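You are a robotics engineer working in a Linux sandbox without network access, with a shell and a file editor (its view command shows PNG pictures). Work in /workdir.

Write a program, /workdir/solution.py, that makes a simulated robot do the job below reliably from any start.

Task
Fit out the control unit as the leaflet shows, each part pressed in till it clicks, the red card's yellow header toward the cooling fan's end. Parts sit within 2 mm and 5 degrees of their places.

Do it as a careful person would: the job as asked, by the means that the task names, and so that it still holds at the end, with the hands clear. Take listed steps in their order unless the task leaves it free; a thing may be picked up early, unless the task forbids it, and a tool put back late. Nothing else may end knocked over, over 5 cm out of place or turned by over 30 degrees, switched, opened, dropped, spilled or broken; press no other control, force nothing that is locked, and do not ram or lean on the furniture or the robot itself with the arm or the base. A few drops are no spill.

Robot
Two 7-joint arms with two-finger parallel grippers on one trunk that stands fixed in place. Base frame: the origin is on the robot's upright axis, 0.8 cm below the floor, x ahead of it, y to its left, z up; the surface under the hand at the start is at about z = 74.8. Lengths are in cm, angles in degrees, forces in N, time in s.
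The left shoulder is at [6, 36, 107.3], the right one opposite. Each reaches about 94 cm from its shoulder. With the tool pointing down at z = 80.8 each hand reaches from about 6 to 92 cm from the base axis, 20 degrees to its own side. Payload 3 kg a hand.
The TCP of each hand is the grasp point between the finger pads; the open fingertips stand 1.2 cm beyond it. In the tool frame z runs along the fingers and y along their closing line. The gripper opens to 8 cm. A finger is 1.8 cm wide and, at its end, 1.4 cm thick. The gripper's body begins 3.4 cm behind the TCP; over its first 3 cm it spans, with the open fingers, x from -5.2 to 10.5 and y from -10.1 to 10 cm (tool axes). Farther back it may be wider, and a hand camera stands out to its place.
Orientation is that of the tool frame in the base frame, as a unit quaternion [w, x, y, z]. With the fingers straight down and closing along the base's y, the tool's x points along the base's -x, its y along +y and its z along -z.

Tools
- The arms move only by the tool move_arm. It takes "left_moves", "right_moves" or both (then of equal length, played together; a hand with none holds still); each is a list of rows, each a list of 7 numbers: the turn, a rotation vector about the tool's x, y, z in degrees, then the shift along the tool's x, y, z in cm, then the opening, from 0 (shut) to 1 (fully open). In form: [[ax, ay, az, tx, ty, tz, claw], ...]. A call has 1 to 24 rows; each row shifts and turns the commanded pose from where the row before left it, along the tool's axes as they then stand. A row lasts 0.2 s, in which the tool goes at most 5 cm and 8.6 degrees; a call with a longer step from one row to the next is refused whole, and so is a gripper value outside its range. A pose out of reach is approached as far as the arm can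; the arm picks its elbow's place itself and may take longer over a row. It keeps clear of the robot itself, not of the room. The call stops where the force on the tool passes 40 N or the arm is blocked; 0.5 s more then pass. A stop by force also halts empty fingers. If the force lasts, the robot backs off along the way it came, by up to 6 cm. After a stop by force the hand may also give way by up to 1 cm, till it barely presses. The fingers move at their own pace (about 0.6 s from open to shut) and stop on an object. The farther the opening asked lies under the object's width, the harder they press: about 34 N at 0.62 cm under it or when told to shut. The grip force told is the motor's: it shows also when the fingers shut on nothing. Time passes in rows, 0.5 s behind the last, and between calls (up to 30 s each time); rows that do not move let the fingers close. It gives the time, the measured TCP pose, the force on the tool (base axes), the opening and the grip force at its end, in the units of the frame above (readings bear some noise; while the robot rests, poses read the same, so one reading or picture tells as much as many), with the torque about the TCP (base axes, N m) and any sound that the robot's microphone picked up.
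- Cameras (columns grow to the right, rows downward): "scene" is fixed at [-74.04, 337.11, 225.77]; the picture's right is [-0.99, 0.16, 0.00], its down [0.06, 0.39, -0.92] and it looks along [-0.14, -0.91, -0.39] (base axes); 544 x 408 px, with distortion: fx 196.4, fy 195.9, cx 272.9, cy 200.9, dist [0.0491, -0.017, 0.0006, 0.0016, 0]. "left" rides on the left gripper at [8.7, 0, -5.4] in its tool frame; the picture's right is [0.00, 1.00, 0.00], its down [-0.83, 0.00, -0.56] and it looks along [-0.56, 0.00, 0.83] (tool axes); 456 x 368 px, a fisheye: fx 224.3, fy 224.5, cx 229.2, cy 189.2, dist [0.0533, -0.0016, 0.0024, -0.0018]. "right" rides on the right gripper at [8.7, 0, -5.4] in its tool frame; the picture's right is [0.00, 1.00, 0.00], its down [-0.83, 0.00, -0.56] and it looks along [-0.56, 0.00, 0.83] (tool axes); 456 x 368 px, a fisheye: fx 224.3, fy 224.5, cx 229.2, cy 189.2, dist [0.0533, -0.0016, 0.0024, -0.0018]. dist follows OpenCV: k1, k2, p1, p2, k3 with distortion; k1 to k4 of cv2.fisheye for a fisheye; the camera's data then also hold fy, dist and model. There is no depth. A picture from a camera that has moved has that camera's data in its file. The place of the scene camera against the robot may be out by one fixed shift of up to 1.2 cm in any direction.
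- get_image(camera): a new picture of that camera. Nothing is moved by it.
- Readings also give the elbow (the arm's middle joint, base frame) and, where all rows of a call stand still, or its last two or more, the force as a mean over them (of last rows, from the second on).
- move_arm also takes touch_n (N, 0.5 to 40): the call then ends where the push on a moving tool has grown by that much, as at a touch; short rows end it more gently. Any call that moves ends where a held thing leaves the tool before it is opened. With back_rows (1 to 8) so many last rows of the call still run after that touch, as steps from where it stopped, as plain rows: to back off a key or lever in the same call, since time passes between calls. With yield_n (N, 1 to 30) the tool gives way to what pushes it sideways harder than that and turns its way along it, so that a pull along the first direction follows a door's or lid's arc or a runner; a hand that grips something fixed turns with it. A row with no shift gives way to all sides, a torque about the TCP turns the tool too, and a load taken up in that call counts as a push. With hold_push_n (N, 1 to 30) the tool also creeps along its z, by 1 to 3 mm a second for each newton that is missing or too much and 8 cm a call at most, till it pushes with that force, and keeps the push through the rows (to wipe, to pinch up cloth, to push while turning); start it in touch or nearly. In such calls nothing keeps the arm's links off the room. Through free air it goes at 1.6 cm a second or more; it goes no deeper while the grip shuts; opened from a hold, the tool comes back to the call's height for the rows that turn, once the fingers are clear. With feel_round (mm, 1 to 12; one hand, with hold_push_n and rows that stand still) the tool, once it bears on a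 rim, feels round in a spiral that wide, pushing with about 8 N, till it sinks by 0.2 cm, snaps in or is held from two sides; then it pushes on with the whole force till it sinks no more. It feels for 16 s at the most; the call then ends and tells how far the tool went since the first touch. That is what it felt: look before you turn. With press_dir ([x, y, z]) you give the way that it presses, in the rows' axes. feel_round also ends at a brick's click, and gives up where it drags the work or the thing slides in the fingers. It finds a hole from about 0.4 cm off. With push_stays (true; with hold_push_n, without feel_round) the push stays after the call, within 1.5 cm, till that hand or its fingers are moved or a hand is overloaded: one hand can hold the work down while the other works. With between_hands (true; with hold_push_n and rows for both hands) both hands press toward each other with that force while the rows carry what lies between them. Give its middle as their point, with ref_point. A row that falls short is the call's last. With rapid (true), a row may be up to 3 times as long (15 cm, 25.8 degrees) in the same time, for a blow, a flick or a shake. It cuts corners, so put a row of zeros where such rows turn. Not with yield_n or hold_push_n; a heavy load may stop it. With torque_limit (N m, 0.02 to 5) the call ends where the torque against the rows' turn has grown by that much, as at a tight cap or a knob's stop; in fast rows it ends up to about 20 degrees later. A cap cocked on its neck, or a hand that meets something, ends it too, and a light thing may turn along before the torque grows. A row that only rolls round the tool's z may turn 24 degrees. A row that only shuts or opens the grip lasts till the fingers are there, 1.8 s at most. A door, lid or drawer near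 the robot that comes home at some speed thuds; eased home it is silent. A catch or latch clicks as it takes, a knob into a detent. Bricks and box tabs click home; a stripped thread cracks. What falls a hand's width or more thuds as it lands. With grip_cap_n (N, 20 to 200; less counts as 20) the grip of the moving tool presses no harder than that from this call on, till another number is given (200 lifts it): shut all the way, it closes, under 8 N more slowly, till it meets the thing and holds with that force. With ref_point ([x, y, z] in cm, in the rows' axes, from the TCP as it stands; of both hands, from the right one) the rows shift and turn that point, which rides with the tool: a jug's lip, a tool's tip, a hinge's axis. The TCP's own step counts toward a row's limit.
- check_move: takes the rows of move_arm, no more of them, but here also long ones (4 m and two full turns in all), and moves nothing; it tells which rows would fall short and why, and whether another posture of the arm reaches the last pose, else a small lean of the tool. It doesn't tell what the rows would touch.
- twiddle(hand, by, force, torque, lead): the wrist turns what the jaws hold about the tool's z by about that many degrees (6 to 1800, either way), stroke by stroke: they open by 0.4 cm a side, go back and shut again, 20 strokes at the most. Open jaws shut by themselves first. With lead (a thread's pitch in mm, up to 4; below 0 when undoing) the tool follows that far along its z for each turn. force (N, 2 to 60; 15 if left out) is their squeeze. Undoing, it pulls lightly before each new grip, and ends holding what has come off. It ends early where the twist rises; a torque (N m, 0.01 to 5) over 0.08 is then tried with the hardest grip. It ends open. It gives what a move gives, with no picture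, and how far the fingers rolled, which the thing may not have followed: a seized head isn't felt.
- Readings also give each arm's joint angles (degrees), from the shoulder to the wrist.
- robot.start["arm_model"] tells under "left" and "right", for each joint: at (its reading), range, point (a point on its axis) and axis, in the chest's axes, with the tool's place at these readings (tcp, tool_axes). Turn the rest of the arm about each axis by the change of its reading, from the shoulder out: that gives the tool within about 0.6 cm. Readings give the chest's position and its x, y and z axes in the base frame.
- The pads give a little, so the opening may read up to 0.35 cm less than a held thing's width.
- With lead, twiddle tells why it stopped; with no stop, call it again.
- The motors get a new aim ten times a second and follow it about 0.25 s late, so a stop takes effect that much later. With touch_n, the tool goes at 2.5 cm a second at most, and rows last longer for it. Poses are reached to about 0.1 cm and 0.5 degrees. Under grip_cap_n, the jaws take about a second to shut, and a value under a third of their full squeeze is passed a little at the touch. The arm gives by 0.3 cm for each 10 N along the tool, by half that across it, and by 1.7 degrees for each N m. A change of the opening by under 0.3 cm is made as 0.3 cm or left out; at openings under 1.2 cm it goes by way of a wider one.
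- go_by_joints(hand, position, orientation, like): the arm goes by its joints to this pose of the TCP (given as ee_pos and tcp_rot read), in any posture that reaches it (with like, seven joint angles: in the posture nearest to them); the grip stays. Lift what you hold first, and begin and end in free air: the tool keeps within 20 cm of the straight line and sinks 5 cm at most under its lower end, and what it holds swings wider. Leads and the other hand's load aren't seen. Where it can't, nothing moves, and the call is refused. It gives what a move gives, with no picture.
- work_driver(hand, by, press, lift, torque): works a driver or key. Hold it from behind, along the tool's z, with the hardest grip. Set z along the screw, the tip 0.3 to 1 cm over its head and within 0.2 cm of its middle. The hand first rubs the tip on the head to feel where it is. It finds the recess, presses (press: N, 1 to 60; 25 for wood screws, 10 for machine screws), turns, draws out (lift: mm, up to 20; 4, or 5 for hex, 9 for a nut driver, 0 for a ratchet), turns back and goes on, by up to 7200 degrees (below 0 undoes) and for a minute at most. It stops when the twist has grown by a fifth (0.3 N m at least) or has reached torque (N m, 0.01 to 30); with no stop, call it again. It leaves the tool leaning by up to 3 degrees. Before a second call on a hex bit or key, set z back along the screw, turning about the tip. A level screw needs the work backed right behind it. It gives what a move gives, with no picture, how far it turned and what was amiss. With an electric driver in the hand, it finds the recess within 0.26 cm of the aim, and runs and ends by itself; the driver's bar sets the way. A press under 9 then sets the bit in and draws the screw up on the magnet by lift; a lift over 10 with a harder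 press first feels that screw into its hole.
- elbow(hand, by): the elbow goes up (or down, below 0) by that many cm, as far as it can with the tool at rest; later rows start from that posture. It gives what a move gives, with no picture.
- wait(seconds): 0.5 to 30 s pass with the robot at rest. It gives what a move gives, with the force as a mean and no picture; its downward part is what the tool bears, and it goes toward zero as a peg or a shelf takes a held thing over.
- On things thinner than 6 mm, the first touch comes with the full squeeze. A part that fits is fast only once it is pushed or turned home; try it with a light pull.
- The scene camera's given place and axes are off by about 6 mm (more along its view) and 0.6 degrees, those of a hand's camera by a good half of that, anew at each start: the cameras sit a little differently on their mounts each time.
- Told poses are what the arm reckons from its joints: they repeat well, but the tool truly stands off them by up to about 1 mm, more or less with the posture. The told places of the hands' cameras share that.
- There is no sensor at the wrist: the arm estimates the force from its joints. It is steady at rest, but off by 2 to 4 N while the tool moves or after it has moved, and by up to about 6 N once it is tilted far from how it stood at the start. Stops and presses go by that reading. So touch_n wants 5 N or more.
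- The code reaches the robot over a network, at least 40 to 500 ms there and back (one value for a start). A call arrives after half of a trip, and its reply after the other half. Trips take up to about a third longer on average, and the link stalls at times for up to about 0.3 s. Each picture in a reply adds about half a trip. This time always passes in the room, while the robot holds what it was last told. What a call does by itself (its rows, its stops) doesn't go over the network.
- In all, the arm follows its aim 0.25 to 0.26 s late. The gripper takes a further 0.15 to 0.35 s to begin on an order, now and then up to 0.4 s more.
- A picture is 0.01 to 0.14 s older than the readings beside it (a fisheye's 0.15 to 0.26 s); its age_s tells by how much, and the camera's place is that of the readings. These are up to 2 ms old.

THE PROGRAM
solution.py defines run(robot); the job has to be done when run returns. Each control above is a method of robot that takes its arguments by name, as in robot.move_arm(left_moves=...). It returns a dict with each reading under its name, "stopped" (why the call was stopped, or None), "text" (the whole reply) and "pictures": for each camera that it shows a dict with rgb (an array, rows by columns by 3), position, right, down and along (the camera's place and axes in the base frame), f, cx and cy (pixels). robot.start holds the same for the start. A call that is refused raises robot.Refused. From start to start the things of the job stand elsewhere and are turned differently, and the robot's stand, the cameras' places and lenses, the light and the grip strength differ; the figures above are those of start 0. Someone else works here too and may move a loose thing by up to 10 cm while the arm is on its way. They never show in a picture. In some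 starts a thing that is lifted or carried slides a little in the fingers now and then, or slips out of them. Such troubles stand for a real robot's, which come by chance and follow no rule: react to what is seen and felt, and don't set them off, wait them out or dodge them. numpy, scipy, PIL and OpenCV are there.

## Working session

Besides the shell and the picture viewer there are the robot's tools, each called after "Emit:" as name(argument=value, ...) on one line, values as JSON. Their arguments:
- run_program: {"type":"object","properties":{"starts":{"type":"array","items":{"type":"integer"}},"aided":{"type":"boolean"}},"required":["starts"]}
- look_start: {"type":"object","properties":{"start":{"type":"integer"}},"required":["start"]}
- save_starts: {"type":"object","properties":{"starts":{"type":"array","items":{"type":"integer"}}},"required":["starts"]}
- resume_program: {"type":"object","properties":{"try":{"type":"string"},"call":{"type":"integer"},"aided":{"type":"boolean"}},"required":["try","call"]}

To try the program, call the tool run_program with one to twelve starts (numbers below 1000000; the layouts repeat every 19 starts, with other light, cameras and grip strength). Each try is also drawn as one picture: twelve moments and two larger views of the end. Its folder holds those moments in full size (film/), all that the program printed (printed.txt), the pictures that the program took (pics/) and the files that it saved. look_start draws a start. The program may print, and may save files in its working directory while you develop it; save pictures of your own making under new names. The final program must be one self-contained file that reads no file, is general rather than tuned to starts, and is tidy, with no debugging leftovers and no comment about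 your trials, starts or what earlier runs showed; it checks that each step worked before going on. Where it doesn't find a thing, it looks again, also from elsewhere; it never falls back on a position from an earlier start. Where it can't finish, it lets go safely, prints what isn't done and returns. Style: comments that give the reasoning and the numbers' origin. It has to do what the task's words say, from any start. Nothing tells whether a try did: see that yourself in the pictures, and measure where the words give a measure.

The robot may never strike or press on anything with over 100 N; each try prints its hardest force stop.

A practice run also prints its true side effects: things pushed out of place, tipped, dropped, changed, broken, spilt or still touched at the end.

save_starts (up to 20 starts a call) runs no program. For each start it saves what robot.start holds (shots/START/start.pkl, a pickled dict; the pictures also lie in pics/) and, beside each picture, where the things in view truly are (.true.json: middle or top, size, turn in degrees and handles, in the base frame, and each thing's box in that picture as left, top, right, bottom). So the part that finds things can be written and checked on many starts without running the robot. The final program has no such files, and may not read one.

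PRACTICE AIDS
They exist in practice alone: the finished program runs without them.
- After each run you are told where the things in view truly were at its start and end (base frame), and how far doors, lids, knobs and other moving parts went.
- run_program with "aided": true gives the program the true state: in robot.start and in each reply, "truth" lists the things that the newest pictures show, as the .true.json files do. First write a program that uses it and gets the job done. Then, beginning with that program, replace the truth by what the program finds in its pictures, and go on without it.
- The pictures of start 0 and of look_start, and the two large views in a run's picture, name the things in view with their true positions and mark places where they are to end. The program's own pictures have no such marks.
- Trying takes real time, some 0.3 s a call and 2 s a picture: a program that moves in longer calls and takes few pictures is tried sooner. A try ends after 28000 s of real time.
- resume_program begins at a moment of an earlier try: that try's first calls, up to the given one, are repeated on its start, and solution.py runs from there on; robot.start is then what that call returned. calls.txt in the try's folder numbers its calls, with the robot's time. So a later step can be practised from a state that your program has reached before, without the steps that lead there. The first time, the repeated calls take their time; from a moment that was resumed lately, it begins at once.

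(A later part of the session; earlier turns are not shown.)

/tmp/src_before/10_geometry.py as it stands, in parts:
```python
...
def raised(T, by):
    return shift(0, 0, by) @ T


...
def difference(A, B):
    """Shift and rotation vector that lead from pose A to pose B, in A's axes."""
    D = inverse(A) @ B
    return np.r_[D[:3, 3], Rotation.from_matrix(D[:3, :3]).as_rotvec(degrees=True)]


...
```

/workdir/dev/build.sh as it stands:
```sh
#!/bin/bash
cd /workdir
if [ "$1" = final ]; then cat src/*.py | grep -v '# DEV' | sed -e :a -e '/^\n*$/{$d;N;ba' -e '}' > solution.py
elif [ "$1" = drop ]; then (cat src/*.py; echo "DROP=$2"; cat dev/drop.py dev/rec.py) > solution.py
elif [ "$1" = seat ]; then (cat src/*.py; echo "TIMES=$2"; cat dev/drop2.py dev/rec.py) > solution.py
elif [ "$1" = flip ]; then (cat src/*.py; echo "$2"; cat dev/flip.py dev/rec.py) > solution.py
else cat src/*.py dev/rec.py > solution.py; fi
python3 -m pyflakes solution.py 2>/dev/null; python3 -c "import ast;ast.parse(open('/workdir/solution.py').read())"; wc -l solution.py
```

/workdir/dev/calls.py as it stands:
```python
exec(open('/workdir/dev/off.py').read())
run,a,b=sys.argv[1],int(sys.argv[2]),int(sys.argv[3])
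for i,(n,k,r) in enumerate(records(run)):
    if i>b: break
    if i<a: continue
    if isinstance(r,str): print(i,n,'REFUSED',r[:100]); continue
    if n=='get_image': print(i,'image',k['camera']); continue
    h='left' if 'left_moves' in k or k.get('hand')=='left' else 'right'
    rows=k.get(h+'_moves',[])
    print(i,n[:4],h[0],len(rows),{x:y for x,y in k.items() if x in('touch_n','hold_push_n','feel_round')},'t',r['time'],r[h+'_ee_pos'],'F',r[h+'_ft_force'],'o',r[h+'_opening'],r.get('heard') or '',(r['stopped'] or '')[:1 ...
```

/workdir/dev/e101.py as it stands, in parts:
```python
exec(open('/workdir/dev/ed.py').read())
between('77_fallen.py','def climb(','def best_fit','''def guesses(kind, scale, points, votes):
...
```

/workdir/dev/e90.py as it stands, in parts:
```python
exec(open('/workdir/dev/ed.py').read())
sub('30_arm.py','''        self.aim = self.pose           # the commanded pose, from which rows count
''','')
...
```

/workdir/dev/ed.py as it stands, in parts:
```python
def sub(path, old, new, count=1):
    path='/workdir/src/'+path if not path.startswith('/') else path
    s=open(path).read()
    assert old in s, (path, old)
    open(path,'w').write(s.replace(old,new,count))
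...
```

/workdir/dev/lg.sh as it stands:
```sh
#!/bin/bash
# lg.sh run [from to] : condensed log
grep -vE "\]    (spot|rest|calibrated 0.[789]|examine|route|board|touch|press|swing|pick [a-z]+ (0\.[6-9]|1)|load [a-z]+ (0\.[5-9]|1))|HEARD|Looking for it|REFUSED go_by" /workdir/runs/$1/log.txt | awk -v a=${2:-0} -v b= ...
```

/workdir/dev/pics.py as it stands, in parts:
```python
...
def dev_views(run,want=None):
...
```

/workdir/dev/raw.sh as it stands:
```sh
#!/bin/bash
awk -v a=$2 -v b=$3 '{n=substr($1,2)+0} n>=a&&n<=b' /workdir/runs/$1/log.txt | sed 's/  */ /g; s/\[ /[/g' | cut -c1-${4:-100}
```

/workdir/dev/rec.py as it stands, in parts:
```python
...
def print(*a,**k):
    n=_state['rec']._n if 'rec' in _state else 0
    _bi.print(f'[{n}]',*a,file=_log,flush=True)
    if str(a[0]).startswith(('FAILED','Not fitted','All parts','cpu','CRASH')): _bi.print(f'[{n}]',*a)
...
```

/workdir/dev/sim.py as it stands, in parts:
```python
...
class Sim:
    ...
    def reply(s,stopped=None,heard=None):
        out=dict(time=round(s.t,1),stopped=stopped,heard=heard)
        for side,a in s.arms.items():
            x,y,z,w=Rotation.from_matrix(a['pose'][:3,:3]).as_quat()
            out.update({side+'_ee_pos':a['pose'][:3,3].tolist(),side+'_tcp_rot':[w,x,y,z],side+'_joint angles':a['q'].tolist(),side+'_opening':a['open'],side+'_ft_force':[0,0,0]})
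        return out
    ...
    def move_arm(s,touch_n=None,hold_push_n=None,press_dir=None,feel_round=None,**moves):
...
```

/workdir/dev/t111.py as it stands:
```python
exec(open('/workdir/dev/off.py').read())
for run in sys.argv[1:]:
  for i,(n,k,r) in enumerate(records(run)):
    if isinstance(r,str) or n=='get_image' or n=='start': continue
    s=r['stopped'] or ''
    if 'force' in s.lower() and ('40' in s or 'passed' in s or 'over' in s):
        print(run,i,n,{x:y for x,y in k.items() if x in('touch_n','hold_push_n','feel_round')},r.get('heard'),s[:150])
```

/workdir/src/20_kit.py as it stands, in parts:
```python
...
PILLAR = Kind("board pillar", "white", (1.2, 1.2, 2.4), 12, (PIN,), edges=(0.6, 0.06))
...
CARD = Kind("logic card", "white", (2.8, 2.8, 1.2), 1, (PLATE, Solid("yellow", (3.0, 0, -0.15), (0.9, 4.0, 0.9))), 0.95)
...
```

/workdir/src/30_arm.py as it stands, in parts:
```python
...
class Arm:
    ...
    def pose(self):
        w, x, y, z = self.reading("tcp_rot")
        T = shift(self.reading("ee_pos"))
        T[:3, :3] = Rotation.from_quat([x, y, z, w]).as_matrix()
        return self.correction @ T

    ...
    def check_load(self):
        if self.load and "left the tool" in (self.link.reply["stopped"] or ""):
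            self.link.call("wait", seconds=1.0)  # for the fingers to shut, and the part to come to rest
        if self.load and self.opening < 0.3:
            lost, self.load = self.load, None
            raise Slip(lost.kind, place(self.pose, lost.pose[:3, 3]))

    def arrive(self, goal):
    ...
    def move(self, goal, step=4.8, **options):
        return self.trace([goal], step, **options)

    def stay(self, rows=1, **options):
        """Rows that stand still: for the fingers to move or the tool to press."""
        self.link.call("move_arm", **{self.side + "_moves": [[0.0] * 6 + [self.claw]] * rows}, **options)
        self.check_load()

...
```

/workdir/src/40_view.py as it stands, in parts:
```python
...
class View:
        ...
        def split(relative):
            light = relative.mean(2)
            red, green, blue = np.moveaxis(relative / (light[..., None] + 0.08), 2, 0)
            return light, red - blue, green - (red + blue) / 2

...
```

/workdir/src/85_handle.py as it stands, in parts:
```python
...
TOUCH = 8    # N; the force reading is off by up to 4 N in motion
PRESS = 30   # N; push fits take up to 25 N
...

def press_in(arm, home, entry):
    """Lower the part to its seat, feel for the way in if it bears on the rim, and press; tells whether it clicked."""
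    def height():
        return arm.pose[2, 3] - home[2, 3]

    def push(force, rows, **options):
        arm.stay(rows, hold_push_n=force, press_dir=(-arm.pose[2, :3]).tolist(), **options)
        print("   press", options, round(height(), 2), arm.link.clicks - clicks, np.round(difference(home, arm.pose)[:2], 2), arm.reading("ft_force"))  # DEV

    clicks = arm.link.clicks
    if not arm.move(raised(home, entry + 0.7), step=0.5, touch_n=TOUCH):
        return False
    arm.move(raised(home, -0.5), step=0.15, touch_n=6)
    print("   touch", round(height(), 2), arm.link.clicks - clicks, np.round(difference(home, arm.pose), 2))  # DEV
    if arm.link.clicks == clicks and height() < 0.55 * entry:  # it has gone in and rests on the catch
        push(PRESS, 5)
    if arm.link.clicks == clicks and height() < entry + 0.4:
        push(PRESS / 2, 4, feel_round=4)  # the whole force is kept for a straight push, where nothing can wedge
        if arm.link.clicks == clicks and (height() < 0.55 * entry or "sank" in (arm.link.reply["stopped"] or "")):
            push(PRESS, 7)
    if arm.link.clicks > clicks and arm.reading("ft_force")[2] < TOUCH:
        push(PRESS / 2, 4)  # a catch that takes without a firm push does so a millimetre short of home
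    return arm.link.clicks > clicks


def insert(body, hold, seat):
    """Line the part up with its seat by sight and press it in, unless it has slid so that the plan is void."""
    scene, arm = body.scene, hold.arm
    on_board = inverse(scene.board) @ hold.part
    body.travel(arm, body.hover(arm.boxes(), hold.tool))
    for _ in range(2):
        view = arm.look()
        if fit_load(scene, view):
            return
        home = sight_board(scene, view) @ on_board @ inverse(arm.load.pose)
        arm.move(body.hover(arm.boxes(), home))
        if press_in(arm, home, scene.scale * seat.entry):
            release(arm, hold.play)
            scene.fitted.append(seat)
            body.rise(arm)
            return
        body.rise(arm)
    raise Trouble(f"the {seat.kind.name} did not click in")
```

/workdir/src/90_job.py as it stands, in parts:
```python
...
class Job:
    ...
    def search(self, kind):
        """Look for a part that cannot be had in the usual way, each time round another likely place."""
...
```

```bash
cd /workdir && for r in 222 223 224 225 226 227 228; do echo "== $r"; dev/lg.sh 036_start$r | sed -E 's/ok\|/./g; s/\[[0-9]+\] load [a-z]+ (0\.[0-9]+) \1 [^|]*\|//g' | cut -c1-900; done; python3 dev/t111.py 036_start223
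```

```text
== 222
..[151] close_on 0.0 2.9|[153] the fingers missed the orange relay.|.....[426] the right hand fell short.|..........[838] All parts are fitted.|[838] cpu 151 time 1803.7|
== 223
.....[288] SLIP|.[375] load right 0.21 0.71 [-0. -0. 0.29] [0. 0.3 0. ]|.[416] load right 0.18 0.95 [0.11 0.01 0.29] [-0. -0.6 0. ]|.[458] SLIP|[475] locate pillar [51.9 -8.6 76.2] 0.15|[495] locate pillar [52.7 13.4 80.2] 0.11|[519] no hand can get at the pillar.|.......[841] SLIP|..[935] All parts are fitted.|[935] cpu 142 time 2205.8|
== 224
[91] load left 0.46 0.98 [0.41 0. 0.19] [-0. 0.2 0. ]|.......[346] close_on 0.0 2.81|[348] the fingers missed the blue fuse.|.....[590] SLIP|[590] the left hand was stopped on its way.|.....[802] All parts are fitted.|[802] cpu 123 time 1683.7|
== 225
........[413] close_on 0.0 1.15|[415] the fingers missed the pillar.|.........[802] All parts are fitted.|[802] cpu 134 time 1757.4|
== 226
...[240] close_on 0.0 4.4|[242] the fingers missed the encoder module.|..............[787] All parts are fitted.|[787] cpu 176 time 1729.8|
== 227
..[209] SLIP|..[319] load right 0.21 0.73 [-0.02 0.01 0.53] [0. 1.3 0. ]|[320] SLIP|[334] locate cooling fan [60.7 -37.6 77.1] 1.0|[349] located [60.78 -37.69 76.61] [-0. -0. 1.] 0.97|.....[568] SLIP|[584] locate pillar [65.5 -16.9 77.1] 0.93|[603] located [65.92 -17.02 76.88] [1. 0. -0.] 0.88|...[748] SLIP|[774] SLIP|[787] locate logic card [70.1 -29.3 76.7] 1.0|[802] located [67.97 -28.9 76.66] [-0.1 0.27 0.96] 0.87|.[875] SLIP|[908] SLIP|..[1010] SLIP|[1023] locate 2-way blk [75.5 5.9 75.9] 0.51|[1044] located [75.44 6.16 75.26] [0.02 1. 0.01] 0.96|..[1138] All parts are fitted.|[1138] cpu 253 time 2546.3|
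== 228
.............[559] SLIP|[599] SLIP|.[678] SLIP|...[858] All parts are fitted.|[858] cpu 142 time 1847.5|
036_start223 894 move_arm {'hold_push_n': 30} snap stopped in row 3 (left hand): the force on the tool passed its limit at 56 N (the readings are from after the stop); the commanded pose is now the mea
```

```bash
cd /workdir && python3 dev/calls.py 036_start224 588 600 | cut -c1-190; dev/raw.sh 036_start224 580 625 | cut -c1-110;  python3 dev/calls.py 034_start215 391 396 | cut -c1-190; python3 dev/calls.py 036_start223 892 897 | cut -c1-150
```

```text
588 move l 4 {} t 1246.6 [42.62, -22.41, 84.5] F [0.4, 0.5, -2.4] o 2.97  
589 wait r 0 {} t 1247.9 [54.09, -58.04, 103.97] F [-1.4, 0.5, 1.1] o 7.98  
590 move l 21 {} t 1248.6 [42.64, -22.42, 84.51] F [-0.3, 0.8, -1.7] o 0.0  stopped in row 1 (left hand): the held thing left the tool; the commanded pose is now the measured one
591 move l 17 {} t 1254.2 [54.86, 37.9, 104.35] F [-0.6, 0.7, -1.7] o 7.98  
592 move r 11 {} t 1257.1 [54.8, -18.08, 104.48] F [-0.9, 0.5, 0.6] o 7.98  
593 wait r 0 {} t 1258.4 [54.84, -18.07, 104.5] F [-1.0, -0.1, 1.3] o 7.98  
594 image left
595 wait r 0 {} t 1259.7 [54.84, -18.07, 104.5] F [-1.0, -0.1, 1.1] o 7.98  
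596 image right
597 move l 6 {} t 1262.4 [54.95, 10.15, 104.52] F [-1.0, 1.5, -1.7] o 7.98  
598 wait r 0 {} t 1263.7 [54.93, -45.77, 104.38] F [-0.9, -0.7, 1.4] o 7.98  
599 image left
600 wait r 0 {} t 1265.0 [54.93, -45.77, 104.38] F [-0.9, -0.4, 1.4] o 7.98  
[584] pick left 0.99 [-0.02 0.03 -0.04 0.25 -0.1 -0.07] 0.0
[589] Looking for it: the logic card slipped out of the fingers.
[590] STOP stopped in row 1 (left hand): the held thing left the tool; the commanded pose is now the
[590] Looking again: the left hand was stopped on its way.
[611] spot 1.42 1.0804564523663338
[611] rest [49.7 -15.7] 0.55 0.76 1.04
[614] examine logic card [0.02 1. ] 0.39 0.98
[618] examine logic card [0.02 1.13] 0.39 0.98
[622] pick left 0.98 [-0.01 -0. -0. 0.29 -0.09 -0.09] 0.0
391 move r 4 {} t 820.0 [53.97, -41.96, 94.15] F [-2.6, 2.0, -0.4] o 3.79  
392 move r 16 {} t 822.0 [54.01, -47.77, 97.65] F [-0.8, 0.8, 0.1] o 3.79 thud stopped in row 7 (left hand): the held thing left the tool; the commanded pose is now the measured one
393 wait r 0 {} t 823.6 [54.01, -47.77, 97.64] F [-0.9, 0.8, 0.2] o 3.79  
394 move l 22 {} t 828.9 [54.02, 58.06, 103.98] F [-0.5, 0.9, -1.7] o 0.0  
395 move r 7 {} t 831.6 [62.69, -38.12, 93.73] F [-0.7, 1.4, 2.1] o 7.94  
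396 wait r 0 {} t 832.9 [62.66, -38.15, 93.74] F [-0.6, 1.4, 2.2] o 7.94  
892 move l 10 {'touch_n': 8} t 2110.7 [41.66, 18.76, 80.39] F [0.5, -0.7, -1.2] o 1.61  
893 move l 14 {'touch_n': 6} t 2114.1 [41.72, 18.71, 79.01] F [-0.7, -1.1, -1.4] o 1.61  stopped in row 13 (left hand): the force on the tool changed 
894 move l 5 {'hold_push_n': 30} t 2115.3 [41.7, 18.72, 78.87] F [-1.5, -1.5, -2.1] o 1.61 snap stopped in row 3 (left hand): the force on the tool pa
895 move l 4 {'hold_push_n': 15.0} t 2116.9 [41.69, 18.72, 78.87] F [-5.8, 0.7, 12.8] o 1.61  
896 move l 1 {} t 2118.6 [41.68, 18.72, 78.88] F [-0.1, -0.4, -1.9] o 2.83  
897 move l 2 {} t 2119.9 [41.71, 18.75, 83.24] F [0.1, -0.2, -2.6] o 2.83  
```

```bash
cd /workdir && cat > solution.py <<'E'
def run(robot):
    print("start", robot.start["left_opening"], robot.start["stopped"])
    r = robot.move_arm(left_moves=[[0] * 7]); print("still", r["left_opening"], r["stopped"])
    r = robot.move_arm(left_moves=[[0, 0, 0, 0, 0, -2, 0]] * 2); print("up", r["left_opening"], r["stopped"])
    raise SystemError("experiment only")
E
```

```text
(no output)
```

Emit:
resume_program(try="036_start224", call=589, aided=true)

```text
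start 224: the program crashed; ended at 1249 s after 2 calls; force stops 0; side effects: none; picture: runs/037_start224/film.png
truly, at the start (base frame, cm): control chassis middle [49.3, 16.7, 77.1], turned 103.0 degrees; plug-in relay middle [66.3, 30.0, 76.1], turned 9.0 degrees; plug-in relay middle [62.0, 37.2, 76.1], turned 140.0 degrees; plug-in relay middle [31.5, 34.1, 76.1], turned 62.0 degrees; cartridge fuse middle [54.8, 38.1, 75.6], turned 141.0 degrees; cartridge fuse middle [33.5, 48.8, 75.6], turned 163.0 degrees; cartridge fuse middle [65.0, 13.9, 75.6], turned -172.0 degrees; three-way terminal block middle [58.2, 48.5, 75.7], turned -100.0 degrees; five-way terminal block middle [38.8, 41.3, 75.7], turned 141.0 degrees; two-way terminal block middle [34.2, -1.7, 75.7], turned -104.0 degrees; four-way terminal block middle [48.6, 39.0, 75.7], turned -163.0 degrees; encoder module middle [62.9, -23.2, 75.7], turned 126.0 degrees; cooling fan middle [59.2, -7.2, 75.8], turned 64.0 degrees; board pillar middle [32.4, 22.0, 75.6], turned 30.0 degrees; board pillar middle [50.0, -3.8, 75.6], turned -38.0 degrees; board pillar middle [67.7, 1.6, 75.6], turned -110.0 degrees
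truly, at the end (base frame, cm): control chassis middle [49.2, 16.7, 77.1], turned 103.0 degrees; plug-in relay middle [43.4, 12.0, 78.9], turned 103.0 degrees; plug-in relay middle [44.5, 7.3, 78.8], turned 103.0 degrees; plug-in relay middle [45.5, 2.5, 78.9], turned -76.0 degrees; cartridge fuse middle [52.2, 3.5, 78.3], turned -78.0 degrees; cartridge fuse middle [51.4, 7.2, 78.3], turned 103.0 degrees; cartridge fuse middle [50.5, 10.8, 78.3], turned 103.0 degrees; three-way terminal block middle [58.2, 48.5, 75.7], turned -100.0 degrees; five-way terminal block middle [38.8, 41.3, 75.7], turned 141.0 degrees; two-way terminal block middle [34.2, -1.7, 75.7], turned -104.0 degrees; four-way terminal block middle [48.6, 39.0, 75.7], turned -163.0 degrees; encoder module middle [42.2, 17.3, 79.1], turned 103.0 degrees; cooling fan middle [40.5, 25.8, 79.7], turned 103.0 degrees; board pillar middle [51.0, 18.2, 78.3], turned 14.0 degrees; board pillar middle [48.9, 27.7, 78.3], turned 164.0 degrees; board pillar middle [45.3, 26.9, 78.3], turned 12.0 degrees
start 0.0 None
still 0.0 stopped in row 1 (left hand): the held thing left the tool; the commanded pose is now the measured one
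up 0.0 None
Traceback (most recent call last):
  File "solution.py", line 5, in run
    raise SystemError("experiment only")
SystemError: experiment only
```

```bash
cd /workdir && cat > /tmp/e.py <<'E'
exec(open('/workdir/dev/ed.py').read())
sub('30_arm.py','''            lost, self.load = self.load, None
''','''            lost, self.load = self.load, None
            self.stay()  # a slip between two calls stops the next one, which had better not be a real move
''')
E
python3 /tmp/e.py; dev/build.sh final; timeout 550 python3 dev/t111.py $(ls runs | grep -E "^0(1[5-9]|2|3[0-46])") 2>/dev/null | python3 -c "
import sys,re,collections
d=collections.defaultdict(list)
for l in sys.stdin:
    m=re.search(r'(\{.*\}).*limit at (\d+)',l)
    if m: d[m.group(1)].append((int(m.group(2)),l.split()[0][:3]+l.split()[0][9:]+'#'+l.split()[1]))
for k,v in d.items(): print(k,len(v),sorted(v)[::-1][:6])
"
```

```text
2362 solution.py
{'hold_push_n': 30, 'feel_round': 4} 3 [(116, '029183#222'), (40, '029188#311'), (40, '027171#92')]
{'touch_n': 8} 1 [(40, '027171#444')]
{'hold_push_n': 30} 8 [(56, '036223#894'), (46, '034210#418'), (43, '034210#96'), (43, '034210#382'), (40, '034221#93'), (40, '034216#320')]
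{'touch_n': 5} 1 [(40, '034219#218')]
```

```bash
cd /workdir && cat > solution.py <<'E'
import numpy as np
from scipy.spatial.transform import Rotation
def run(robot):
    w, x, y, z = robot.start["left_tcp_rot"]
    down = -Rotation.from_quat([x, y, z, w]).as_matrix()[2]
    r = robot.move_arm(left_moves=[[0, 0, 0, *(0.12 * down).tolist(), 0]] * 14, touch_n=30)
    print(robot.start["left_ee_pos"], r["left_ee_pos"], r["left_ft_force"], r.get("heard"), r["stopped"])
    raise SystemError("experiment only")
E
```

```text
(no output)
```

Emit:
resume_program(try="036_start223", call=893, aided=true)

```text
start 223: the program crashed; ended at 2117 s after 1 calls; force stops 0; side effects: cu terminal2 is still touched; picture: runs/038_start223/film.png
truly, at the start (base frame, cm): control chassis middle [48.4, 21.7, 76.8], turned -89.0 degrees; plug-in relay middle [47.9, 43.2, 75.8], turned -59.0 degrees; plug-in relay middle [55.9, 47.8, 75.8], turned 69.0 degrees; plug-in relay middle [54.1, 57.5, 75.8], turned -37.0 degrees; cartridge fuse middle [69.4, 21.5, 75.4], turned 106.0 degrees; cartridge fuse middle [38.6, 55.1, 75.4], turned -97.0 degrees; cartridge fuse middle [39.7, 43.2, 75.4], turned 116.0 degrees; three-way terminal block middle [63.0, 24.6, 75.6], turned 86.0 degrees; five-way terminal block middle [32.5, 40.2, 75.6], turned 93.0 degrees; two-way terminal block middle [65.5, 38.2, 75.6], turned 138.0 degrees; four-way terminal block middle [48.4, -0.3, 75.6], turned -26.0 degrees; encoder module middle [65.0, -8.0, 75.6], turned -33.0 degrees; cooling fan middle [77.5, 6.4, 75.6], turned -37.0 degrees; board pillar middle [70.7, 1.1, 75.4], turned 134.0 degrees; board pillar middle [34.5, -4.0, 75.4], turned 17.0 degrees; board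 pillar middle [65.2, -2.3, 75.4], turned -174.0 degrees
truly, at the end (base frame, cm): control chassis middle [48.4, 21.7, 76.8], turned -89.0 degrees; plug-in relay middle [54.3, 33.6, 78.4], turned 91.0 degrees; plug-in relay middle [54.4, 29.2, 78.4], turned 92.0 degrees; plug-in relay middle [54.5, 24.7, 78.4], turned 90.0 degrees; cartridge fuse middle [48.2, 34.1, 77.9], turned -89.0 degrees; cartridge fuse middle [48.2, 30.7, 77.9], turned -89.0 degrees; cartridge fuse middle [48.3, 27.2, 77.9], turned 91.0 degrees; three-way terminal block middle [41.5, 32.5, 77.8], turned -89.0 degrees; five-way terminal block middle [41.6, 25.6, 77.8], turned 91.0 degrees; two-way terminal block middle [41.7, 18.7, 77.8], turned 91.0 degrees; four-way terminal block middle [48.4, -0.3, 75.6], turned -26.0 degrees; encoder module middle [54.5, 19.9, 78.6], turned 91.0 degrees; cooling fan middle [54.4, 11.9, 79.2], turned -90.0 degrees; board pillar middle [46.5, 20.7, 77.9], turned 122.0 degrees; board pillar middle [49.8, 20.8, 77.9], turned -179.0 degrees; board pillar middle [50.0, 11.8, 77.9], turned 139.0 degrees
[41.7, 18.73, 79.02] [41.65, 18.76, 78.89] [-1.2, -0.3, -1.5] snap stopped in row 10 (left hand): the force on the tool changed by as much as was asked; the commanded pose now lies on the row's line, as far along as the tool got
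Traceback (most recent call last):
  File "solution.py", line 8, in run
    raise SystemError("experiment only")
SystemError: experiment only
```

```bash
cd /workdir && cp src/85_handle.py /tmp/85_holdpush.py && cp -r src src_ctx10b && cat > /tmp/e.py <<'E'
p='/workdir/src/85_handle.py'; s=open(p).read()
a=s.index('def press_in('); b=s.index('def insert(')
s=s[:a]+'''def press_in(arm, home, entry):
    """Lower the part to its seat, feel for the way in if it bears on the rim, and press; tells whether it clicked."""
    def height():
        return arm.pose[2, 3] - home[2, 3]

    def clicked():
        return arm.link.clicks > clicks

    def has_entered():  # even after a click it is pressed, as a catch may take a millimetre short of home
        return clicked() or height() < 0.55 * entry or "sank" in (arm.link.reply["stopped"] or "")

    def press():  # the arm gives by 0.3 cm for each 10 N, so in such short rows the late stop adds only some 5 N
        arm.move(raised(arm.pose, -2.3), step=0.1, touch_n=PRESS)
        print("   press {}", round(height(), 2), arm.link.clicks - clicks, np.round(difference(home, arm.pose)[:2], 2), (arm.link.reply["stopped"] or "")[:18])  # DEV

    clicks = arm.link.clicks
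    if not arm.move(raised(home, entry + 0.7), step=0.5, touch_n=TOUCH):
        return False
    arm.move(raised(home, -0.5), step=0.15, touch_n=6)
    print("   touch", round(height(), 2), arm.link.clicks - clicks, np.round(difference(home, arm.pose), 2))  # DEV
    if has_entered():
        press()
    if not clicked() and height() < entry + 0.4:
        # The whole force is kept for a straight push, where nothing can wedge.
        arm.stay(4, hold_push_n=PRESS / 2, feel_round=4, press_dir=(-arm.pose[2, :3]).tolist())
        print("   press {'feel_round': 4}", round(height(), 2), arm.link.clicks - clicks, np.round(difference(home, arm.pose)[:2], 2))  # DEV
        if has_entered():
            press()
    return clicked()


'''+s[b:]
open(p,'w').write(s)
E
python3 /tmp/e.py
dev/build.sh
```

```text
2427 solution.py
```

Emit:
run_program(starts=[210,229,230,231,232,233])

```text
start 210: the program ran to its end; ended at 1621 s after 672 calls; force stops 0; side effects: none; picture: runs/039_start210/film.png
truly, at the start (base frame, cm): control chassis middle [74.8, -6.0, 75.6], turned -97.0 degrees; plug-in relay middle [80.0, 26.6, 74.5], turned 36.0 degrees; plug-in relay middle [49.4, -2.1, 74.5], turned 76.0 degrees; plug-in relay middle [85.7, 14.1, 74.5], turned -137.0 degrees; cartridge fuse middle [64.9, 23.3, 74.0], turned 0.0 degrees; cartridge fuse middle [62.1, 15.3, 74.0], turned 153.0 degrees; cartridge fuse middle [60.6, 8.5, 74.0], turned -93.0 degrees; three-way terminal block middle [56.2, -2.7, 74.1], turned 148.0 degrees; five-way terminal block middle [55.9, -21.6, 74.1], turned 24.0 degrees; two-way terminal block middle [54.9, 2.3, 74.1], turned 54.0 degrees; four-way terminal block middle [57.9, -11.8, 74.1], turned 108.0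 degrees; encoder module middle [43.3, -37.9, 74.1], turned -105.0 degrees; cooling fan middle [86.9, -30.1, 74.2], turned -53.0 degrees; board pillar middle [68.4, -27.6, 74.0], turned 58.0 degrees; board pillar middle [63.5, -49.0, 74.0], turned 32.0 degrees; board pillar middle [47.4, 3.8, 74.0], turned 55.0 degrees
truly, at the end (base frame, cm): control chassis middle [74.8, -6.0, 75.6], turned -97.0 degrees; plug-in relay middle [83.0, 6.1, 77.2], turned 84.0 degrees; plug-in relay middle [82.4, 1.2, 77.2], turned -96.0 degrees; plug-in relay middle [81.8, -3.6, 77.3], turned 83.0 degrees; cartridge fuse middle [76.4, 7.4, 76.7], turned 85.0 degrees; cartridge fuse middle [75.9, 3.6, 76.7], turned 84.0 degrees; cartridge fuse middle [75.5, -0.1, 76.7], turned -96.0 degrees; three-way terminal block middle [68.9, 6.6, 76.6], turned -97.0 degrees; five-way terminal block middle [68.0, -0.9, 76.6], turned 83.0 degrees; two-way terminal block middle [67.2, -8.4, 76.6], turned -97.0 degrees; four-way terminal block middle [66.3, -15.9, 76.6], turned -97.0 degrees; encoder module middle [81.2, -9.0, 77.5], turned -96.0 degrees; cooling fan middle [80.0, -17.5, 78.1], turned -7.0 degrees; board pillar middle [75.2, -17.0, 76.8], turned -6.0 degrees; board pillar middle [72.7, -6.9, 76.8], turned -36.0 degrees; board pillar middle [71.6, -16.5, 76.8], turned 143.0 degrees
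[672] All parts are fitted.
[672] cpu 165 time 1621.1

start 229: the program ran to its end; ended at 1869 s after 778 calls; force stops 0; side effects: none; picture: runs/039_start229/film.png
truly, at the start (base frame, cm): control chassis middle [74.8, -6.0, 75.6], turned -97.0 degrees; plug-in relay middle [80.0, 26.6, 74.5], turned 36.0 degrees; plug-in relay middle [49.4, -2.1, 74.5], turned 76.0 degrees; plug-in relay middle [85.7, 14.1, 74.5], turned -137.0 degrees; cartridge fuse middle [64.9, 23.3, 74.0], turned 0.0 degrees; cartridge fuse middle [62.1, 15.3, 74.0], turned 153.0 degrees; cartridge fuse middle [60.6, 8.5, 74.0], turned -93.0 degrees; three-way terminal block middle [56.2, -2.7, 74.1], turned 148.0 degrees; five-way terminal block middle [55.9, -21.6, 74.1], turned 24.0 degrees; two-way terminal block middle [54.9, 2.3, 74.1], turned 54.0 degrees; four-way terminal block middle [57.9, -11.8, 74.1], turned 108.0 degrees; encoder module middle [43.3, -37.9, 74.1], turned -105.0 degrees; cooling fan middle [86.9, -30.1, 74.2], turned -53.0 degrees; board pillar middle [68.4, -27.6, 74.0], turned 58.0 degrees; board pillar middle [63.5, -49.0, 74.0], turned 32.0 degrees; board pillar middle [47.4, 3.8, 74.0], turned 55.0 degrees
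truly, at the end (base frame, cm): control chassis middle [74.8, -6.0, 75.6], turned -97.0 degrees; plug-in relay middle [83.0, 6.1, 77.2], turned -96.0 degrees; plug-in relay middle [82.4, 1.2, 77.2], turned -97.0 degrees; plug-in relay middle [81.8, -3.6, 77.3], turned 83.0 degrees; cartridge fuse middle [76.4, 7.4, 76.7], turned 83.0 degrees; cartridge fuse middle [75.9, 3.6, 76.7], turned 84.0 degrees; cartridge fuse middle [75.5, -0.1, 76.7], turned -97.0 degrees; three-way terminal block middle [68.9, 6.6, 76.6], turned -97.0 degrees; five-way terminal block middle [68.0, -0.9, 76.6], turned 83.0 degrees; two-way terminal block middle [67.2, -8.4, 76.6], turned -97.0 degrees; four-way terminal block middle [66.3, -15.9, 76.6], turned -96.0 degrees; encoder module middle [81.2, -9.0, 77.5], turned -97.0 degrees; cooling fan middle [80.0, -17.5, 78.1], turned -6.0 degrees; board pillar middle [72.7, -6.9, 76.8], turned -37.0 degrees; board pillar middle [75.2, -17.0, 76.8], turned 174.0 degrees; board pillar middle [71.6, -16.5, 76.8], turned -118.0 degrees
[778] All parts are fitted.
[778] cpu 212 time 1868.9

start 230: the program ran to its end; ended at 1814 s after 773 calls; force stops 0; side effects: none; picture: runs/039_start230/film.png
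truly, at the start (base frame, cm): control chassis middle [51.4, 10.9, 75.9], turned 85.0 degrees; plug-in relay middle [62.0, 39.1, 74.9], turned -40.0 degrees; plug-in relay middle [45.1, 46.3, 74.9], turned 150.0 degrees; plug-in relay middle [49.7, 37.9, 74.9], turned -78.0 degrees; cartridge fuse middle [68.0, 21.8, 74.5], turned -86.0 degrees; cartridge fuse middle [61.4, 55.9, 74.5], turned 65.0 degrees; cartridge fuse middle [53.7, 32.0, 74.5], turned 119.0 degrees; three-way terminal block middle [50.8, 58.3, 74.6], turned 76.0 degrees; five-way terminal block middle [35.4, 1.5, 74.6], turned 173.0 degrees; two-way terminal block middle [64.7, 25.5, 74.6], turned 104.0 degrees; four-way terminal block middle [41.0, 39.6, 74.6], turned -18.0 degrees; encoder module middle [52.8, -27.3, 74.6], turned 157.0 degrees; cooling fan middle [37.2, -12.7, 74.7], turned -120.0 degrees; board pillar middle [59.8, 31.3, 74.5], turned -97.0 degrees; board pillar middle [34.5, 22.8, 74.5], turned -155.0 degrees; board pillar middle [36.1, 7.7, 74.5], turned 91.0 degrees
truly, at the end (base frame, cm): control chassis middle [51.4, 10.9, 75.9], turned 85.0 degrees; plug-in relay middle [44.4, -0.1, 77.4], turned 85.0 degrees; cartridge fuse middle [50.4, -1.0, 76.9], turned 85.0 degrees; cartridge fuse middle [50.6, 2.3, 76.9], turned 85.0 degrees; cartridge fuse middle [50.9, 5.6, 76.9], turned 85.0 degrees; three-way terminal block middle [57.0, -0.2, 76.8], turned 85.0 degrees; five-way terminal block middle [57.6, 6.5, 76.8], turned 85.0 degrees; two-way terminal block middle [58.1, 13.2, 76.8], turned 85.0 degrees; four-way terminal block middle [58.7, 19.9, 76.8], turned -95.0 degrees; cooling fan middle [46.5, 21.0, 78.2], turned 174.0 degrees; board pillar middle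 [50.8, 20.6, 77.0], turned -5.0 degrees; board pillar middle [50.0, 12.0, 77.0], turned 1.0 degrees; board pillar middle [54.0, 20.3, 77.0], turned -36.0 degrees; logic card middle [52.0, 16.1, 78.5], turned 85.0 degrees; ear plug tub middle [41.8, -89.1, 76.5], turned -87.0 degrees; lens cleaner bottle middle [50.0, -92.6, 77.5], turned -87.0 degrees
[773] All parts are fitted.
[773] cpu 112 time 1813.8

start 231: the program ran to its end; ended at 3132 s after 1307 calls; force stops 0; side effects: none; picture: runs/039_start231/film.png
truly, at the start (base frame, cm): control chassis middle [61.8, 11.8, 75.2], turned -88.0 degrees; plug-in relay middle [64.8, 42.8, 74.2], turned 145.0 degrees; plug-in relay middle [50.3, 43.7, 74.2], turned 62.0 degrees; plug-in relay middle [45.2, 29.4, 74.2], turned -127.0 degrees; cartridge fuse middle [68.9, 32.4, 73.7], turned -76.0 degrees; cartridge fuse middle [63.6, 52.7, 73.7], turned 91.0 degrees; cartridge fuse middle [57.9, 32.8, 73.7], turned -169.0 degrees; three-way terminal block middle [46.1, 35.4, 73.9], turned -27.0 degrees; five-way terminal block middle [74.3, 32.6, 73.9], turned 58.0 degrees; two-way terminal block middle [41.6, 6.6, 73.9], turned -69.0 degrees; four-way terminal block middle [71.2, 56.6, 73.9], turned -22.0 degrees; encoder module middle [74.5, -13.3, 73.9], turned -67.0 degrees; cooling fan middle [88.2, -17.1, 73.9], turned -130.0 degrees; board pillar middle [43.0, 11.1, 73.8], turned -28.0 degrees; board pillar middle [66.1, -10.4, 73.8], turned 175.0 degrees; board pillar middle [76.5, -1.9, 73.8], turned 128.0 degrees
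truly, at the end (base frame, cm): control chassis middle [61.8, 11.8, 75.2], turned -88.0 degrees; plug-in relay middle [67.6, 24.0, 76.7], turned 92.0 degrees; plug-in relay middle [67.7, 19.5, 76.7], turned 92.0 degrees; plug-in relay middle [67.8, 15.0, 76.8], turned -88.0 degrees; cartridge fuse middle [61.5, 20.8, 76.2], turned 91.0 degrees; cartridge fuse middle [61.6, 17.3, 76.2], turned 92.0 degrees; five-way terminal block middle [54.9, 15.6, 76.1], turned -87.0 degrees; two-way terminal block middle [55.2, 8.6, 76.1], turned 92.0 degrees; four-way terminal block middle [55.4, 1.7, 76.1], turned 92.0 degrees; encoder module middle [68.0, 10.1, 77.0], turned -88.0 degrees; cooling fan middle [68.1, 2.1, 77.5], turned -178.0 degrees; board pillar middle [58.1, -17.0, 74.1], turned 163.0 degrees; board pillar middle [63.7, 2.0, 76.3], turned 176.0 degrees; board pillar middle [60.0, 10.8, 76.3], turned 119.0 degrees; board pillar middle [63.3, 10.9, 76.3], turned 174.0 degrees; logic card middle [39.5, -9.4, 73.9], turned -86.0 degrees
[1307] Not fitted: board pillar, logic card
[1307] cpu 291 time 3131.9

start 232: the program ran to its end; ended at 1894 s after 806 calls; force stops 0; side effects: none; picture: runs/039_start232/film.png
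truly, at the start (base frame, cm): control chassis middle [71.2, 11.9, 76.9], turned -78.0 degrees; plug-in relay middle [61.8, 43.3, 75.8], turned -113.0 degrees; plug-in relay middle [65.5, 30.7, 75.8], turned 180.0 degrees; plug-in relay middle [53.4, 37.3, 75.8], turned 147.0 degrees; cartridge fuse middle [44.6, 23.6, 75.3], turned 148.0 degrees; cartridge fuse middle [62.7, 51.8, 75.3], turned -64.0 degrees; cartridge fuse middle [53.8, 58.1, 75.3], turned -130.0 degrees; three-way terminal block middle [75.0, 39.5, 75.5], turned 155.0 degrees; five-way terminal block middle [50.0, 30.2, 75.5], turned 44.0 degrees; two-way terminal block middle [58.5, 31.4, 75.5], turned -56.0 degrees; four-way terminal block middle [46.8, 42.9, 75.5], turned 160.0 degrees; encoder module middle [91.0, -14.7, 75.5], turned 16.0 degrees; cooling fan middle [51.4, -10.6, 75.5], turned 158.0 degrees; board pillar middle [52.9, 11.6, 75.3], turned -43.0 degrees; board pillar middle [57.0, -26.9, 75.3], turned 93.0 degrees; board pillar middle [67.9, -22.5, 75.3], turned -141.0 degrees
truly, at the end (base frame, cm): control chassis middle [71.2, 11.9, 76.9], turned -78.0 degrees; plug-in relay middle [77.0, 16.4, 78.6], turned 103.0 degrees; plug-in relay middle [76.0, 21.2, 78.6], turned 102.0 degrees; plug-in relay middle [75.0, 25.9, 78.6], turned 102.0 degrees; cartridge fuse middle [68.4, 25.1, 78.0], turned -79.0 degrees; cartridge fuse middle [69.2, 21.4, 78.0], turned 102.0 degrees; cartridge fuse middle [69.9, 17.7, 78.0], turned -77.0 degrees; three-way terminal block middle [61.6, 21.9, 77.9], turned -78.0 degrees; five-way terminal block middle [63.1, 14.6, 77.9], turned -78.0 degrees; two-way terminal block middle [64.7, 7.2, 77.9], turned 102.0 degrees; four-way terminal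 block middle [66.3, -0.1, 77.9], turned -78.0 degrees; encoder module middle [78.2, 11.2, 78.8], turned 102.0 degrees; cooling fan middle [79.7, 2.7, 79.4], turned 102.0 degrees; board pillar middle [69.4, 10.4, 78.1], turned 161.0 degrees; board pillar middle [73.0, 11.2, 78.1], turned -168.0 degrees; board pillar middle [75.0, 1.7, 78.1], turned 12.0 degrees
[806] All parts are fitted.
[806] cpu 214 time 1894.3

start 233: the program ran to its end; ended at 1687 s after 777 calls; force stops 0; side effects: none; picture: runs/039_start233/film.png
truly, at the start (base frame, cm): control chassis middle [60.7, 3.1, 76.6], turned -104.0 degrees; plug-in relay middle [48.3, 11.5, 75.6], turned -74.0 degrees; plug-in relay middle [57.9, 42.4, 75.6], turned 162.0 degrees; plug-in relay middle [71.0, 35.2, 75.6], turned -119.0 degrees; cartridge fuse middle [75.1, 22.2, 75.2], turned 50.0 degrees; cartridge fuse middle [81.0, 34.9, 75.2], turned 19.0 degrees; cartridge fuse middle [56.2, 27.4, 75.2], turned 53.0 degrees; three-way terminal block middle [63.2, 28.3, 75.3], turned -127.0 degrees; five-way terminal block middle [77.4, 10.5, 75.3], turned -121.0 degrees; two-way terminal block middle [81.1, 26.1, 75.3], turned 170.0 degrees; four-way terminal block middle [42.7, 3.1, 75.3], turned -164.0 degrees; encoder module middle [70.7, -38.4, 75.3], turned -130.0 degrees; cooling fan middle [43.1, -26.1, 75.4], turned 179.0 degrees; board pillar middle [72.9, -11.3, 75.2], turned -162.0 degrees; board pillar middle [51.4, 29.2, 75.2], turned 15.0 degrees; board pillar middle [67.6, -17.5, 75.2], turned -144.0 degrees
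truly, at the end (base frame, cm): control chassis middle [60.7, 3.1, 76.6], turned -105.0 degrees; plug-in relay middle [69.5, 12.9, 78.1], turned 75.0 degrees; plug-in relay middle [68.4, 8.6, 78.1], turned 76.0 degrees; plug-in relay middle [67.3, 4.4, 78.1], turned 76.0 degrees; cartridge fuse middle [63.8, 14.9, 77.6], turned 75.0 degrees; cartridge fuse middle [62.9, 11.6, 77.6], turned 75.0 degrees; cartridge fuse middle [62.1, 8.3, 77.6], turned 75.0 degrees; three-way terminal block middle [57.0, 15.1, 77.5], turned 75.0 degrees; five-way terminal block middle [55.3, 8.5, 77.5], turned -105.0 degrees; two-way terminal block middle [53.6, 1.9, 77.5], turned -105.0 degrees; four-way terminal block middle [51.9, -4.7, 77.5], turned 75.0 degrees; encoder module middle [66.0, -0.4, 78.4], turned -104.0 degrees; cooling fan middle [64.0, -7.8, 78.9], turned 75.0 degrees; board pillar middle [58.7, 2.6, 77.7], turned 140.0 degrees; board pillar middle [59.7, -6.7, 77.7], turned 165.0 degrees; board pillar middle [56.5, -5.9, 77.7], turned 150.0 degrees
[777] All parts are fitted.
[777] cpu 116 time 1686.9
```

```bash
cd /workdir; dev/lg.sh 039_start231 | sed -E 's/ok\|/./g' | cut -c1-2500;  grep -E "touch|press" runs/039_start231/log.txt | awk '{n=substr($1,2)+0} n>440&&n<900' | sed 's/  */ /g' | cut -c1-75 | head -40
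```

```text
.......[342] SLIP|.[409] SLIP|[426] locate pillar [40. -15. 73.3] 0.08|[444] locate pillar [40. -15. 73.3] 0.02|...[596] pick right 0.28 [0. 0.1 0.14 -3.03 0. -0. ] 3.1|[596] the pillar is no longer where it was.|[629] pick right 0.14 [0. 0.16 0.01 2.84 0. 0. ] 2.7|[629] the pillar is no longer where it was.|[702] locate pillar [48.9 -57.2 79.7] 0.0|[702] no pillar is in sight.|[730] no hand can get at the pillar.|[757] no hand can get at the pillar.|[784] no hand can get at the pillar.|[840] locate pillar [60.7 2.2 75.7] 0.42|[857] locate pillar [65.1 19.8 74.9] 0.32|[872] no pillar is in sight.|[933] locate pillar [68.2 12.3 75.3] 0.32|[950] locate pillar [66.2 8.7 76.9] 0.22|[973] no pillar is in sight.|[1031] locate pillar [59.8 12.2 75.3] 0.32|[1050] locate pillar [63.8 12.2 75.3] 0.22|[1065] no pillar is in sight.|[1121] locate pillar [59.9 25.8 76.1] 0.19|[1136] locate pillar [65.1 3.8 77.3] 0.15|[1153] no pillar is in sight.|....[1307] Not fitted: pillar, logic card|[1307] cpu 291 time 3131.9|
[503] touch 0.14 0 [ 0.02 -0.05 -0.14 -0.09 0.13 -0.03]
[504] press {} -0.04 1 [ 0.14 -0.01] stopped in row 18 
[537] touch 0.45 0 [ 0.03 0.03 -0.45 0.07 -0.16 0.14]
[538] press {'feel_round': 4} 0.06 0 [-0.06 -0.07]
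[539] press {} -0.12 1 [-0.1 -0.02] stopped in row 16 
[576] touch 0.56 0 [ 0.07 0.02 -0.56 0.06 -0.13 0. ]
[577] press {'feel_round': 4} -0.01 1 [-0.02 -0.01]
[578] press {} -0.04 1 [ 0.01 -0.01] stopped in row 14 
```

```bash
cd /workdir && dev/raw.sh 039_start231 385 790 | grep -vE "swing|spot|rest|board 0|touch|press|HEARD" | sed 's/board pillar/P/; s/  */ /g' | cut -c1-70 | tr '\n' '|'; python3 dev/zoomat.py 039_start231 58.1 -17 74.1 55 596 629 2>&1 | tail -2; cat dev/zoomat.py
```

```text
[386] load left 0.78 0.78 [0.03 -0. 0. ] [0. 0.8 -0. ]|[393] The blue fuse is in.|[396] examine P [1.18 -1.12] 0.74 0.84|[399] examine P [1.18 -1.12] 0.89 0.77|[402] pick left 0.93 [0. 0.02 0.06 -0.81 0. 0. ] 0.0|[408] load left 0.6 0.6 [-0.02 -0. -0.06] [-0. -1. 0.]|[408] route left right True 0.0 1049.0|[409] STOP stopped in row 12 (left hand): the held thing left the tool|[411] Looking for it: the P slipped out of the fingers.|[426] locate P [40. -15. 73.3] 0.08|[444] locate P [40. -15. 73.3] 0.02|[471] examine P [1.13 -0.99] 0.4 0.76|[474] examine P [1.13 -0.99] 0.51 0.76|[478] pick left 0.78 [-0. -0.02 0.05 -0.03 0. 0. ] 0.0|[484] load left 0.6 0.6 [0. -0. -0.03] [-0. -0.9 0. ]|[484] route left right True 0.6 1230.0|[497] route right right True 0.0 1267.3|[500] load right 0.7 0.7 [0.02 -0.02 0.08] [0. -1.6 0. ]|[506] The P is in.|[509] examine P [1.2 -1.08] 0.4 0.86|[512] examine P [1.05 -1.1 ] 0.6 0.83|[515] pick right 1.0 [0. 0.1 0.03 0.5 0. -0. ] 5.5|[521] load right 0.78 0.78 [-0. -0.01 0.03] [0. -0.3 -0. ]|[521] route right left True 0.0 1322.3|[531] route left left True 0.0 1351.7|[534] load left 0.64 0.64 [-0.03 -0.01 0.05] [-0. -2.2 -0. ]|[541] The P is in.|[546] examine P [1.1 -1.05] 0.47 0.77|[550] examine P [1.11 -1.06] 0.67 0.75|[554] pick right 0.96 [0. 0.02 0.09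 -1.17 0. 0. ] 1.6|[560] load right 0.6 0.6 [0.01 -0. -0.03] [0. -1. -0.]|[560] route right left True 0.0 1434.0|[570] route left left True 0.0 1464.7|[573] load left 0.82 0.82 [0.05 -0. 0.09] [0. -1.1 0. ]|[580] The P is in.|[583] examine P [-1.22 1.04] 0.9 0.2|[589] examine P [1.26 -1.13] 0.9 0.33|[592] examine P [1.26 -1.13] 0.9 0.27|[596] pick right 0.28 [0. 0.1 0.14 -3.03 0. -0. ] 3.1|[596] Looking again: the P is no longer where it was.|[622] examine P [1.26 -1.15] 0.9 0.24|[625] examine P [1.26 -1.14] 0.9 0.26|[629] pick right 0.14 [0. 0.16 0.01 2.84 0. 0. ] 2.7|[629] Looking again: the P is no longer where it was.|[654] examine P [0. 0.] 0.88 0.21|[660] examine P [0. 0.] 0.88 0.36|[666] examine P [0. 0.] 0.88 0.45|[702] locate P [48.9 -57.2 79.7] 0.0|[702] Looking again: no P is in sight.|[727] examine P [0.55 -0.38] 0.24 0.24|[730] examine P [0.6 -0.5] 0.24 0.34|[730] Looking again: no hand can get at the P.|[754] examine P [0.52 -0.43] 0.24 0.37|[757] examine P [0.43 -0.34] 0.24 0.43|[757] Looking again: no hand can get at the P.|[781] examine P [0.43 -0.37] 0.24 0.44|[784] examine P [0.41 -0.35] 0.24 0.45|[784] Looking again: no hand can get at the P.|exec(open('/workdir/dev/pics.py').read().split("if __name__")[0])
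# zoomat.py run x y z r idx...
p=np.array([float(x) for x in sys.argv[2:5]]); r=int(sys.argv[5]); ims=[]
for v in dev_views(sys.argv[1],[int(x) for x in sys.argv[6:]]):
    im=np.ascontiguousarray(crop(v,v.rgb,p,r,240/2/r)[::-1,::-1]); cv2.putText(im,str(v.index),(4,18),0,.6,(255,255,255),2); ims.append(im)
sheet(ims,min(len(ims),5),flip=False)
```

```bash
cd /workdir && python3 dev/calls.py 039_start231 408 411 | cut -c1-100; python3 - <<'E'
exec(open('/workdir/dev/pics.py').read().split("if __name__")[0])
for v in dev_views('039_start231',[402,583,589,596,629,654,666,730,784,840]):
    print(v.index,[(np.round(t.pose[:3,3],1).tolist(),np.round(t.pose[:3,2],1).tolist()) for t in v.scene.things if t.kind is PILLAR], [np.round(t.pose[:3,3],1).tolist() for t in v.scene.things if t.kind is CARD], np.round(v.scene.rest.poses[:1,:3,3],1).tolist())
E
python3 dev/zoomat.py 039_start231 58.1 -17 74.1 55 583 589 592 596 629 654 660 666 727 730
```

```text
408 image left
409 move l 14 {} t 1055.0 [57.21, -15.29, 82.17] F [-2.1, 0.1, 0.3] o 0.0  stopped in row 12 (left h
410 wait r 0 {} t 1056.9 [53.9, -57.9, 103.97] F [1.3, 0.1, 0.6] o 3.66  
411 move l 1 {} t 1058.0 [57.2, -15.29, 82.17] F [-1.9, 0.2, -0.4] o 0.0  
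402 [([42.7, 11.3, 73.7], [0.9, -0.5, 0.0]), ([50.0, -26.4, 73.7], [0.9, 0.3, 0.0]), ([66.5, -10.4, 73.7], [-1.0, 0.1, 0.0]), ([76.7, -2.0, 73.7], [-0.6, 0.8, 0.0]), ([90.1, -57.2, 73.7], [1.0, 0.0, 0.0])] [[39.5, -9.3, 73.9]] [[57.8, -16.3, 73.3]]
583 [([90.1, -57.2, 73.7], [1.0, 0.0, 0.0])] [[39.5, -9.3, 73.9], [99.2, -29.8, 75.9], [98.0, -42.2, 75.6]] [[57.8, -16.4, 73.3]]
589 [([89.8, -57.6, 73.7], [-1.0, 0.1, -0.0])] [[39.5, -9.3, 73.9], [99.2, -29.8, 75.9], [98.0, -42.2, 75.6]] [[57.8, -16.4, 73.3]]
596 [([89.3, -57.9, 73.7], [-1.0, -0.0, -0.0])] [[39.5, -9.3, 73.9], [99.2, -29.8, 75.9], [98.0, -42.2, 75.6]] [[57.8, -16.4, 73.3]]
629 [([69.3, -58.4, 73.7], [-0.9, -0.5, 0.0]), ([88.8, -57.9, 73.7], [-1.0, -0.0, -0.0])] [[39.5, -9.3, 74.0], [99.2, -29.8, 75.9], [98.0, -42.2, 75.6]] [[57.8, -16.4, 73.3]]
654 [([69.3, -58.4, 73.7], [-0.9, -0.5, 0.0]), ([88.8, -58.0, 73.7], [-1.0, 0.0, -0.0])] [[39.5, -9.4, 74.0], [99.2, -29.8, 75.9], [98.0, -42.2, 75.6]] [[57.8, -16.3, 73.3]]
666 [([68.9, -58.1, 73.7], [-1.0, -0.1, 0.0]), ([88.8, -58.0, 73.7], [-1.0, 0.0, -0.0])] [[39.5, -9.4, 74.0], [99.2, -29.8, 75.9], [98.0, -42.2, 75.6]] [[57.8, -16.3, 73.3]]
730 [([94.5, 69.2, 73.7], [-0.1, 1.0, 0.0])] [[39.5, -9.3, 73.9], [99.4, -29.7, 75.8], [97.7, -42.1, 75.8]] [[57.8, -16.3, 73.3]]
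784 [([94.9, 69.1, 73.7], [-0.3, 0.9, 0.0])] [[39.5, -9.3, 74.0], [97.8, -42.2, 75.7], [99.7, -28.7, 75.5]] [[57.8, -16.3, 73.3]]
840 [([94.9, 69.1, 73.7], [-0.4, 0.9, 0.0])] [[39.5, -9.4, 74.0], [97.8, -42.2, 75.7], [99.7, -28.7, 75.5]] [[57.8, -16.3, 73.3]]
```

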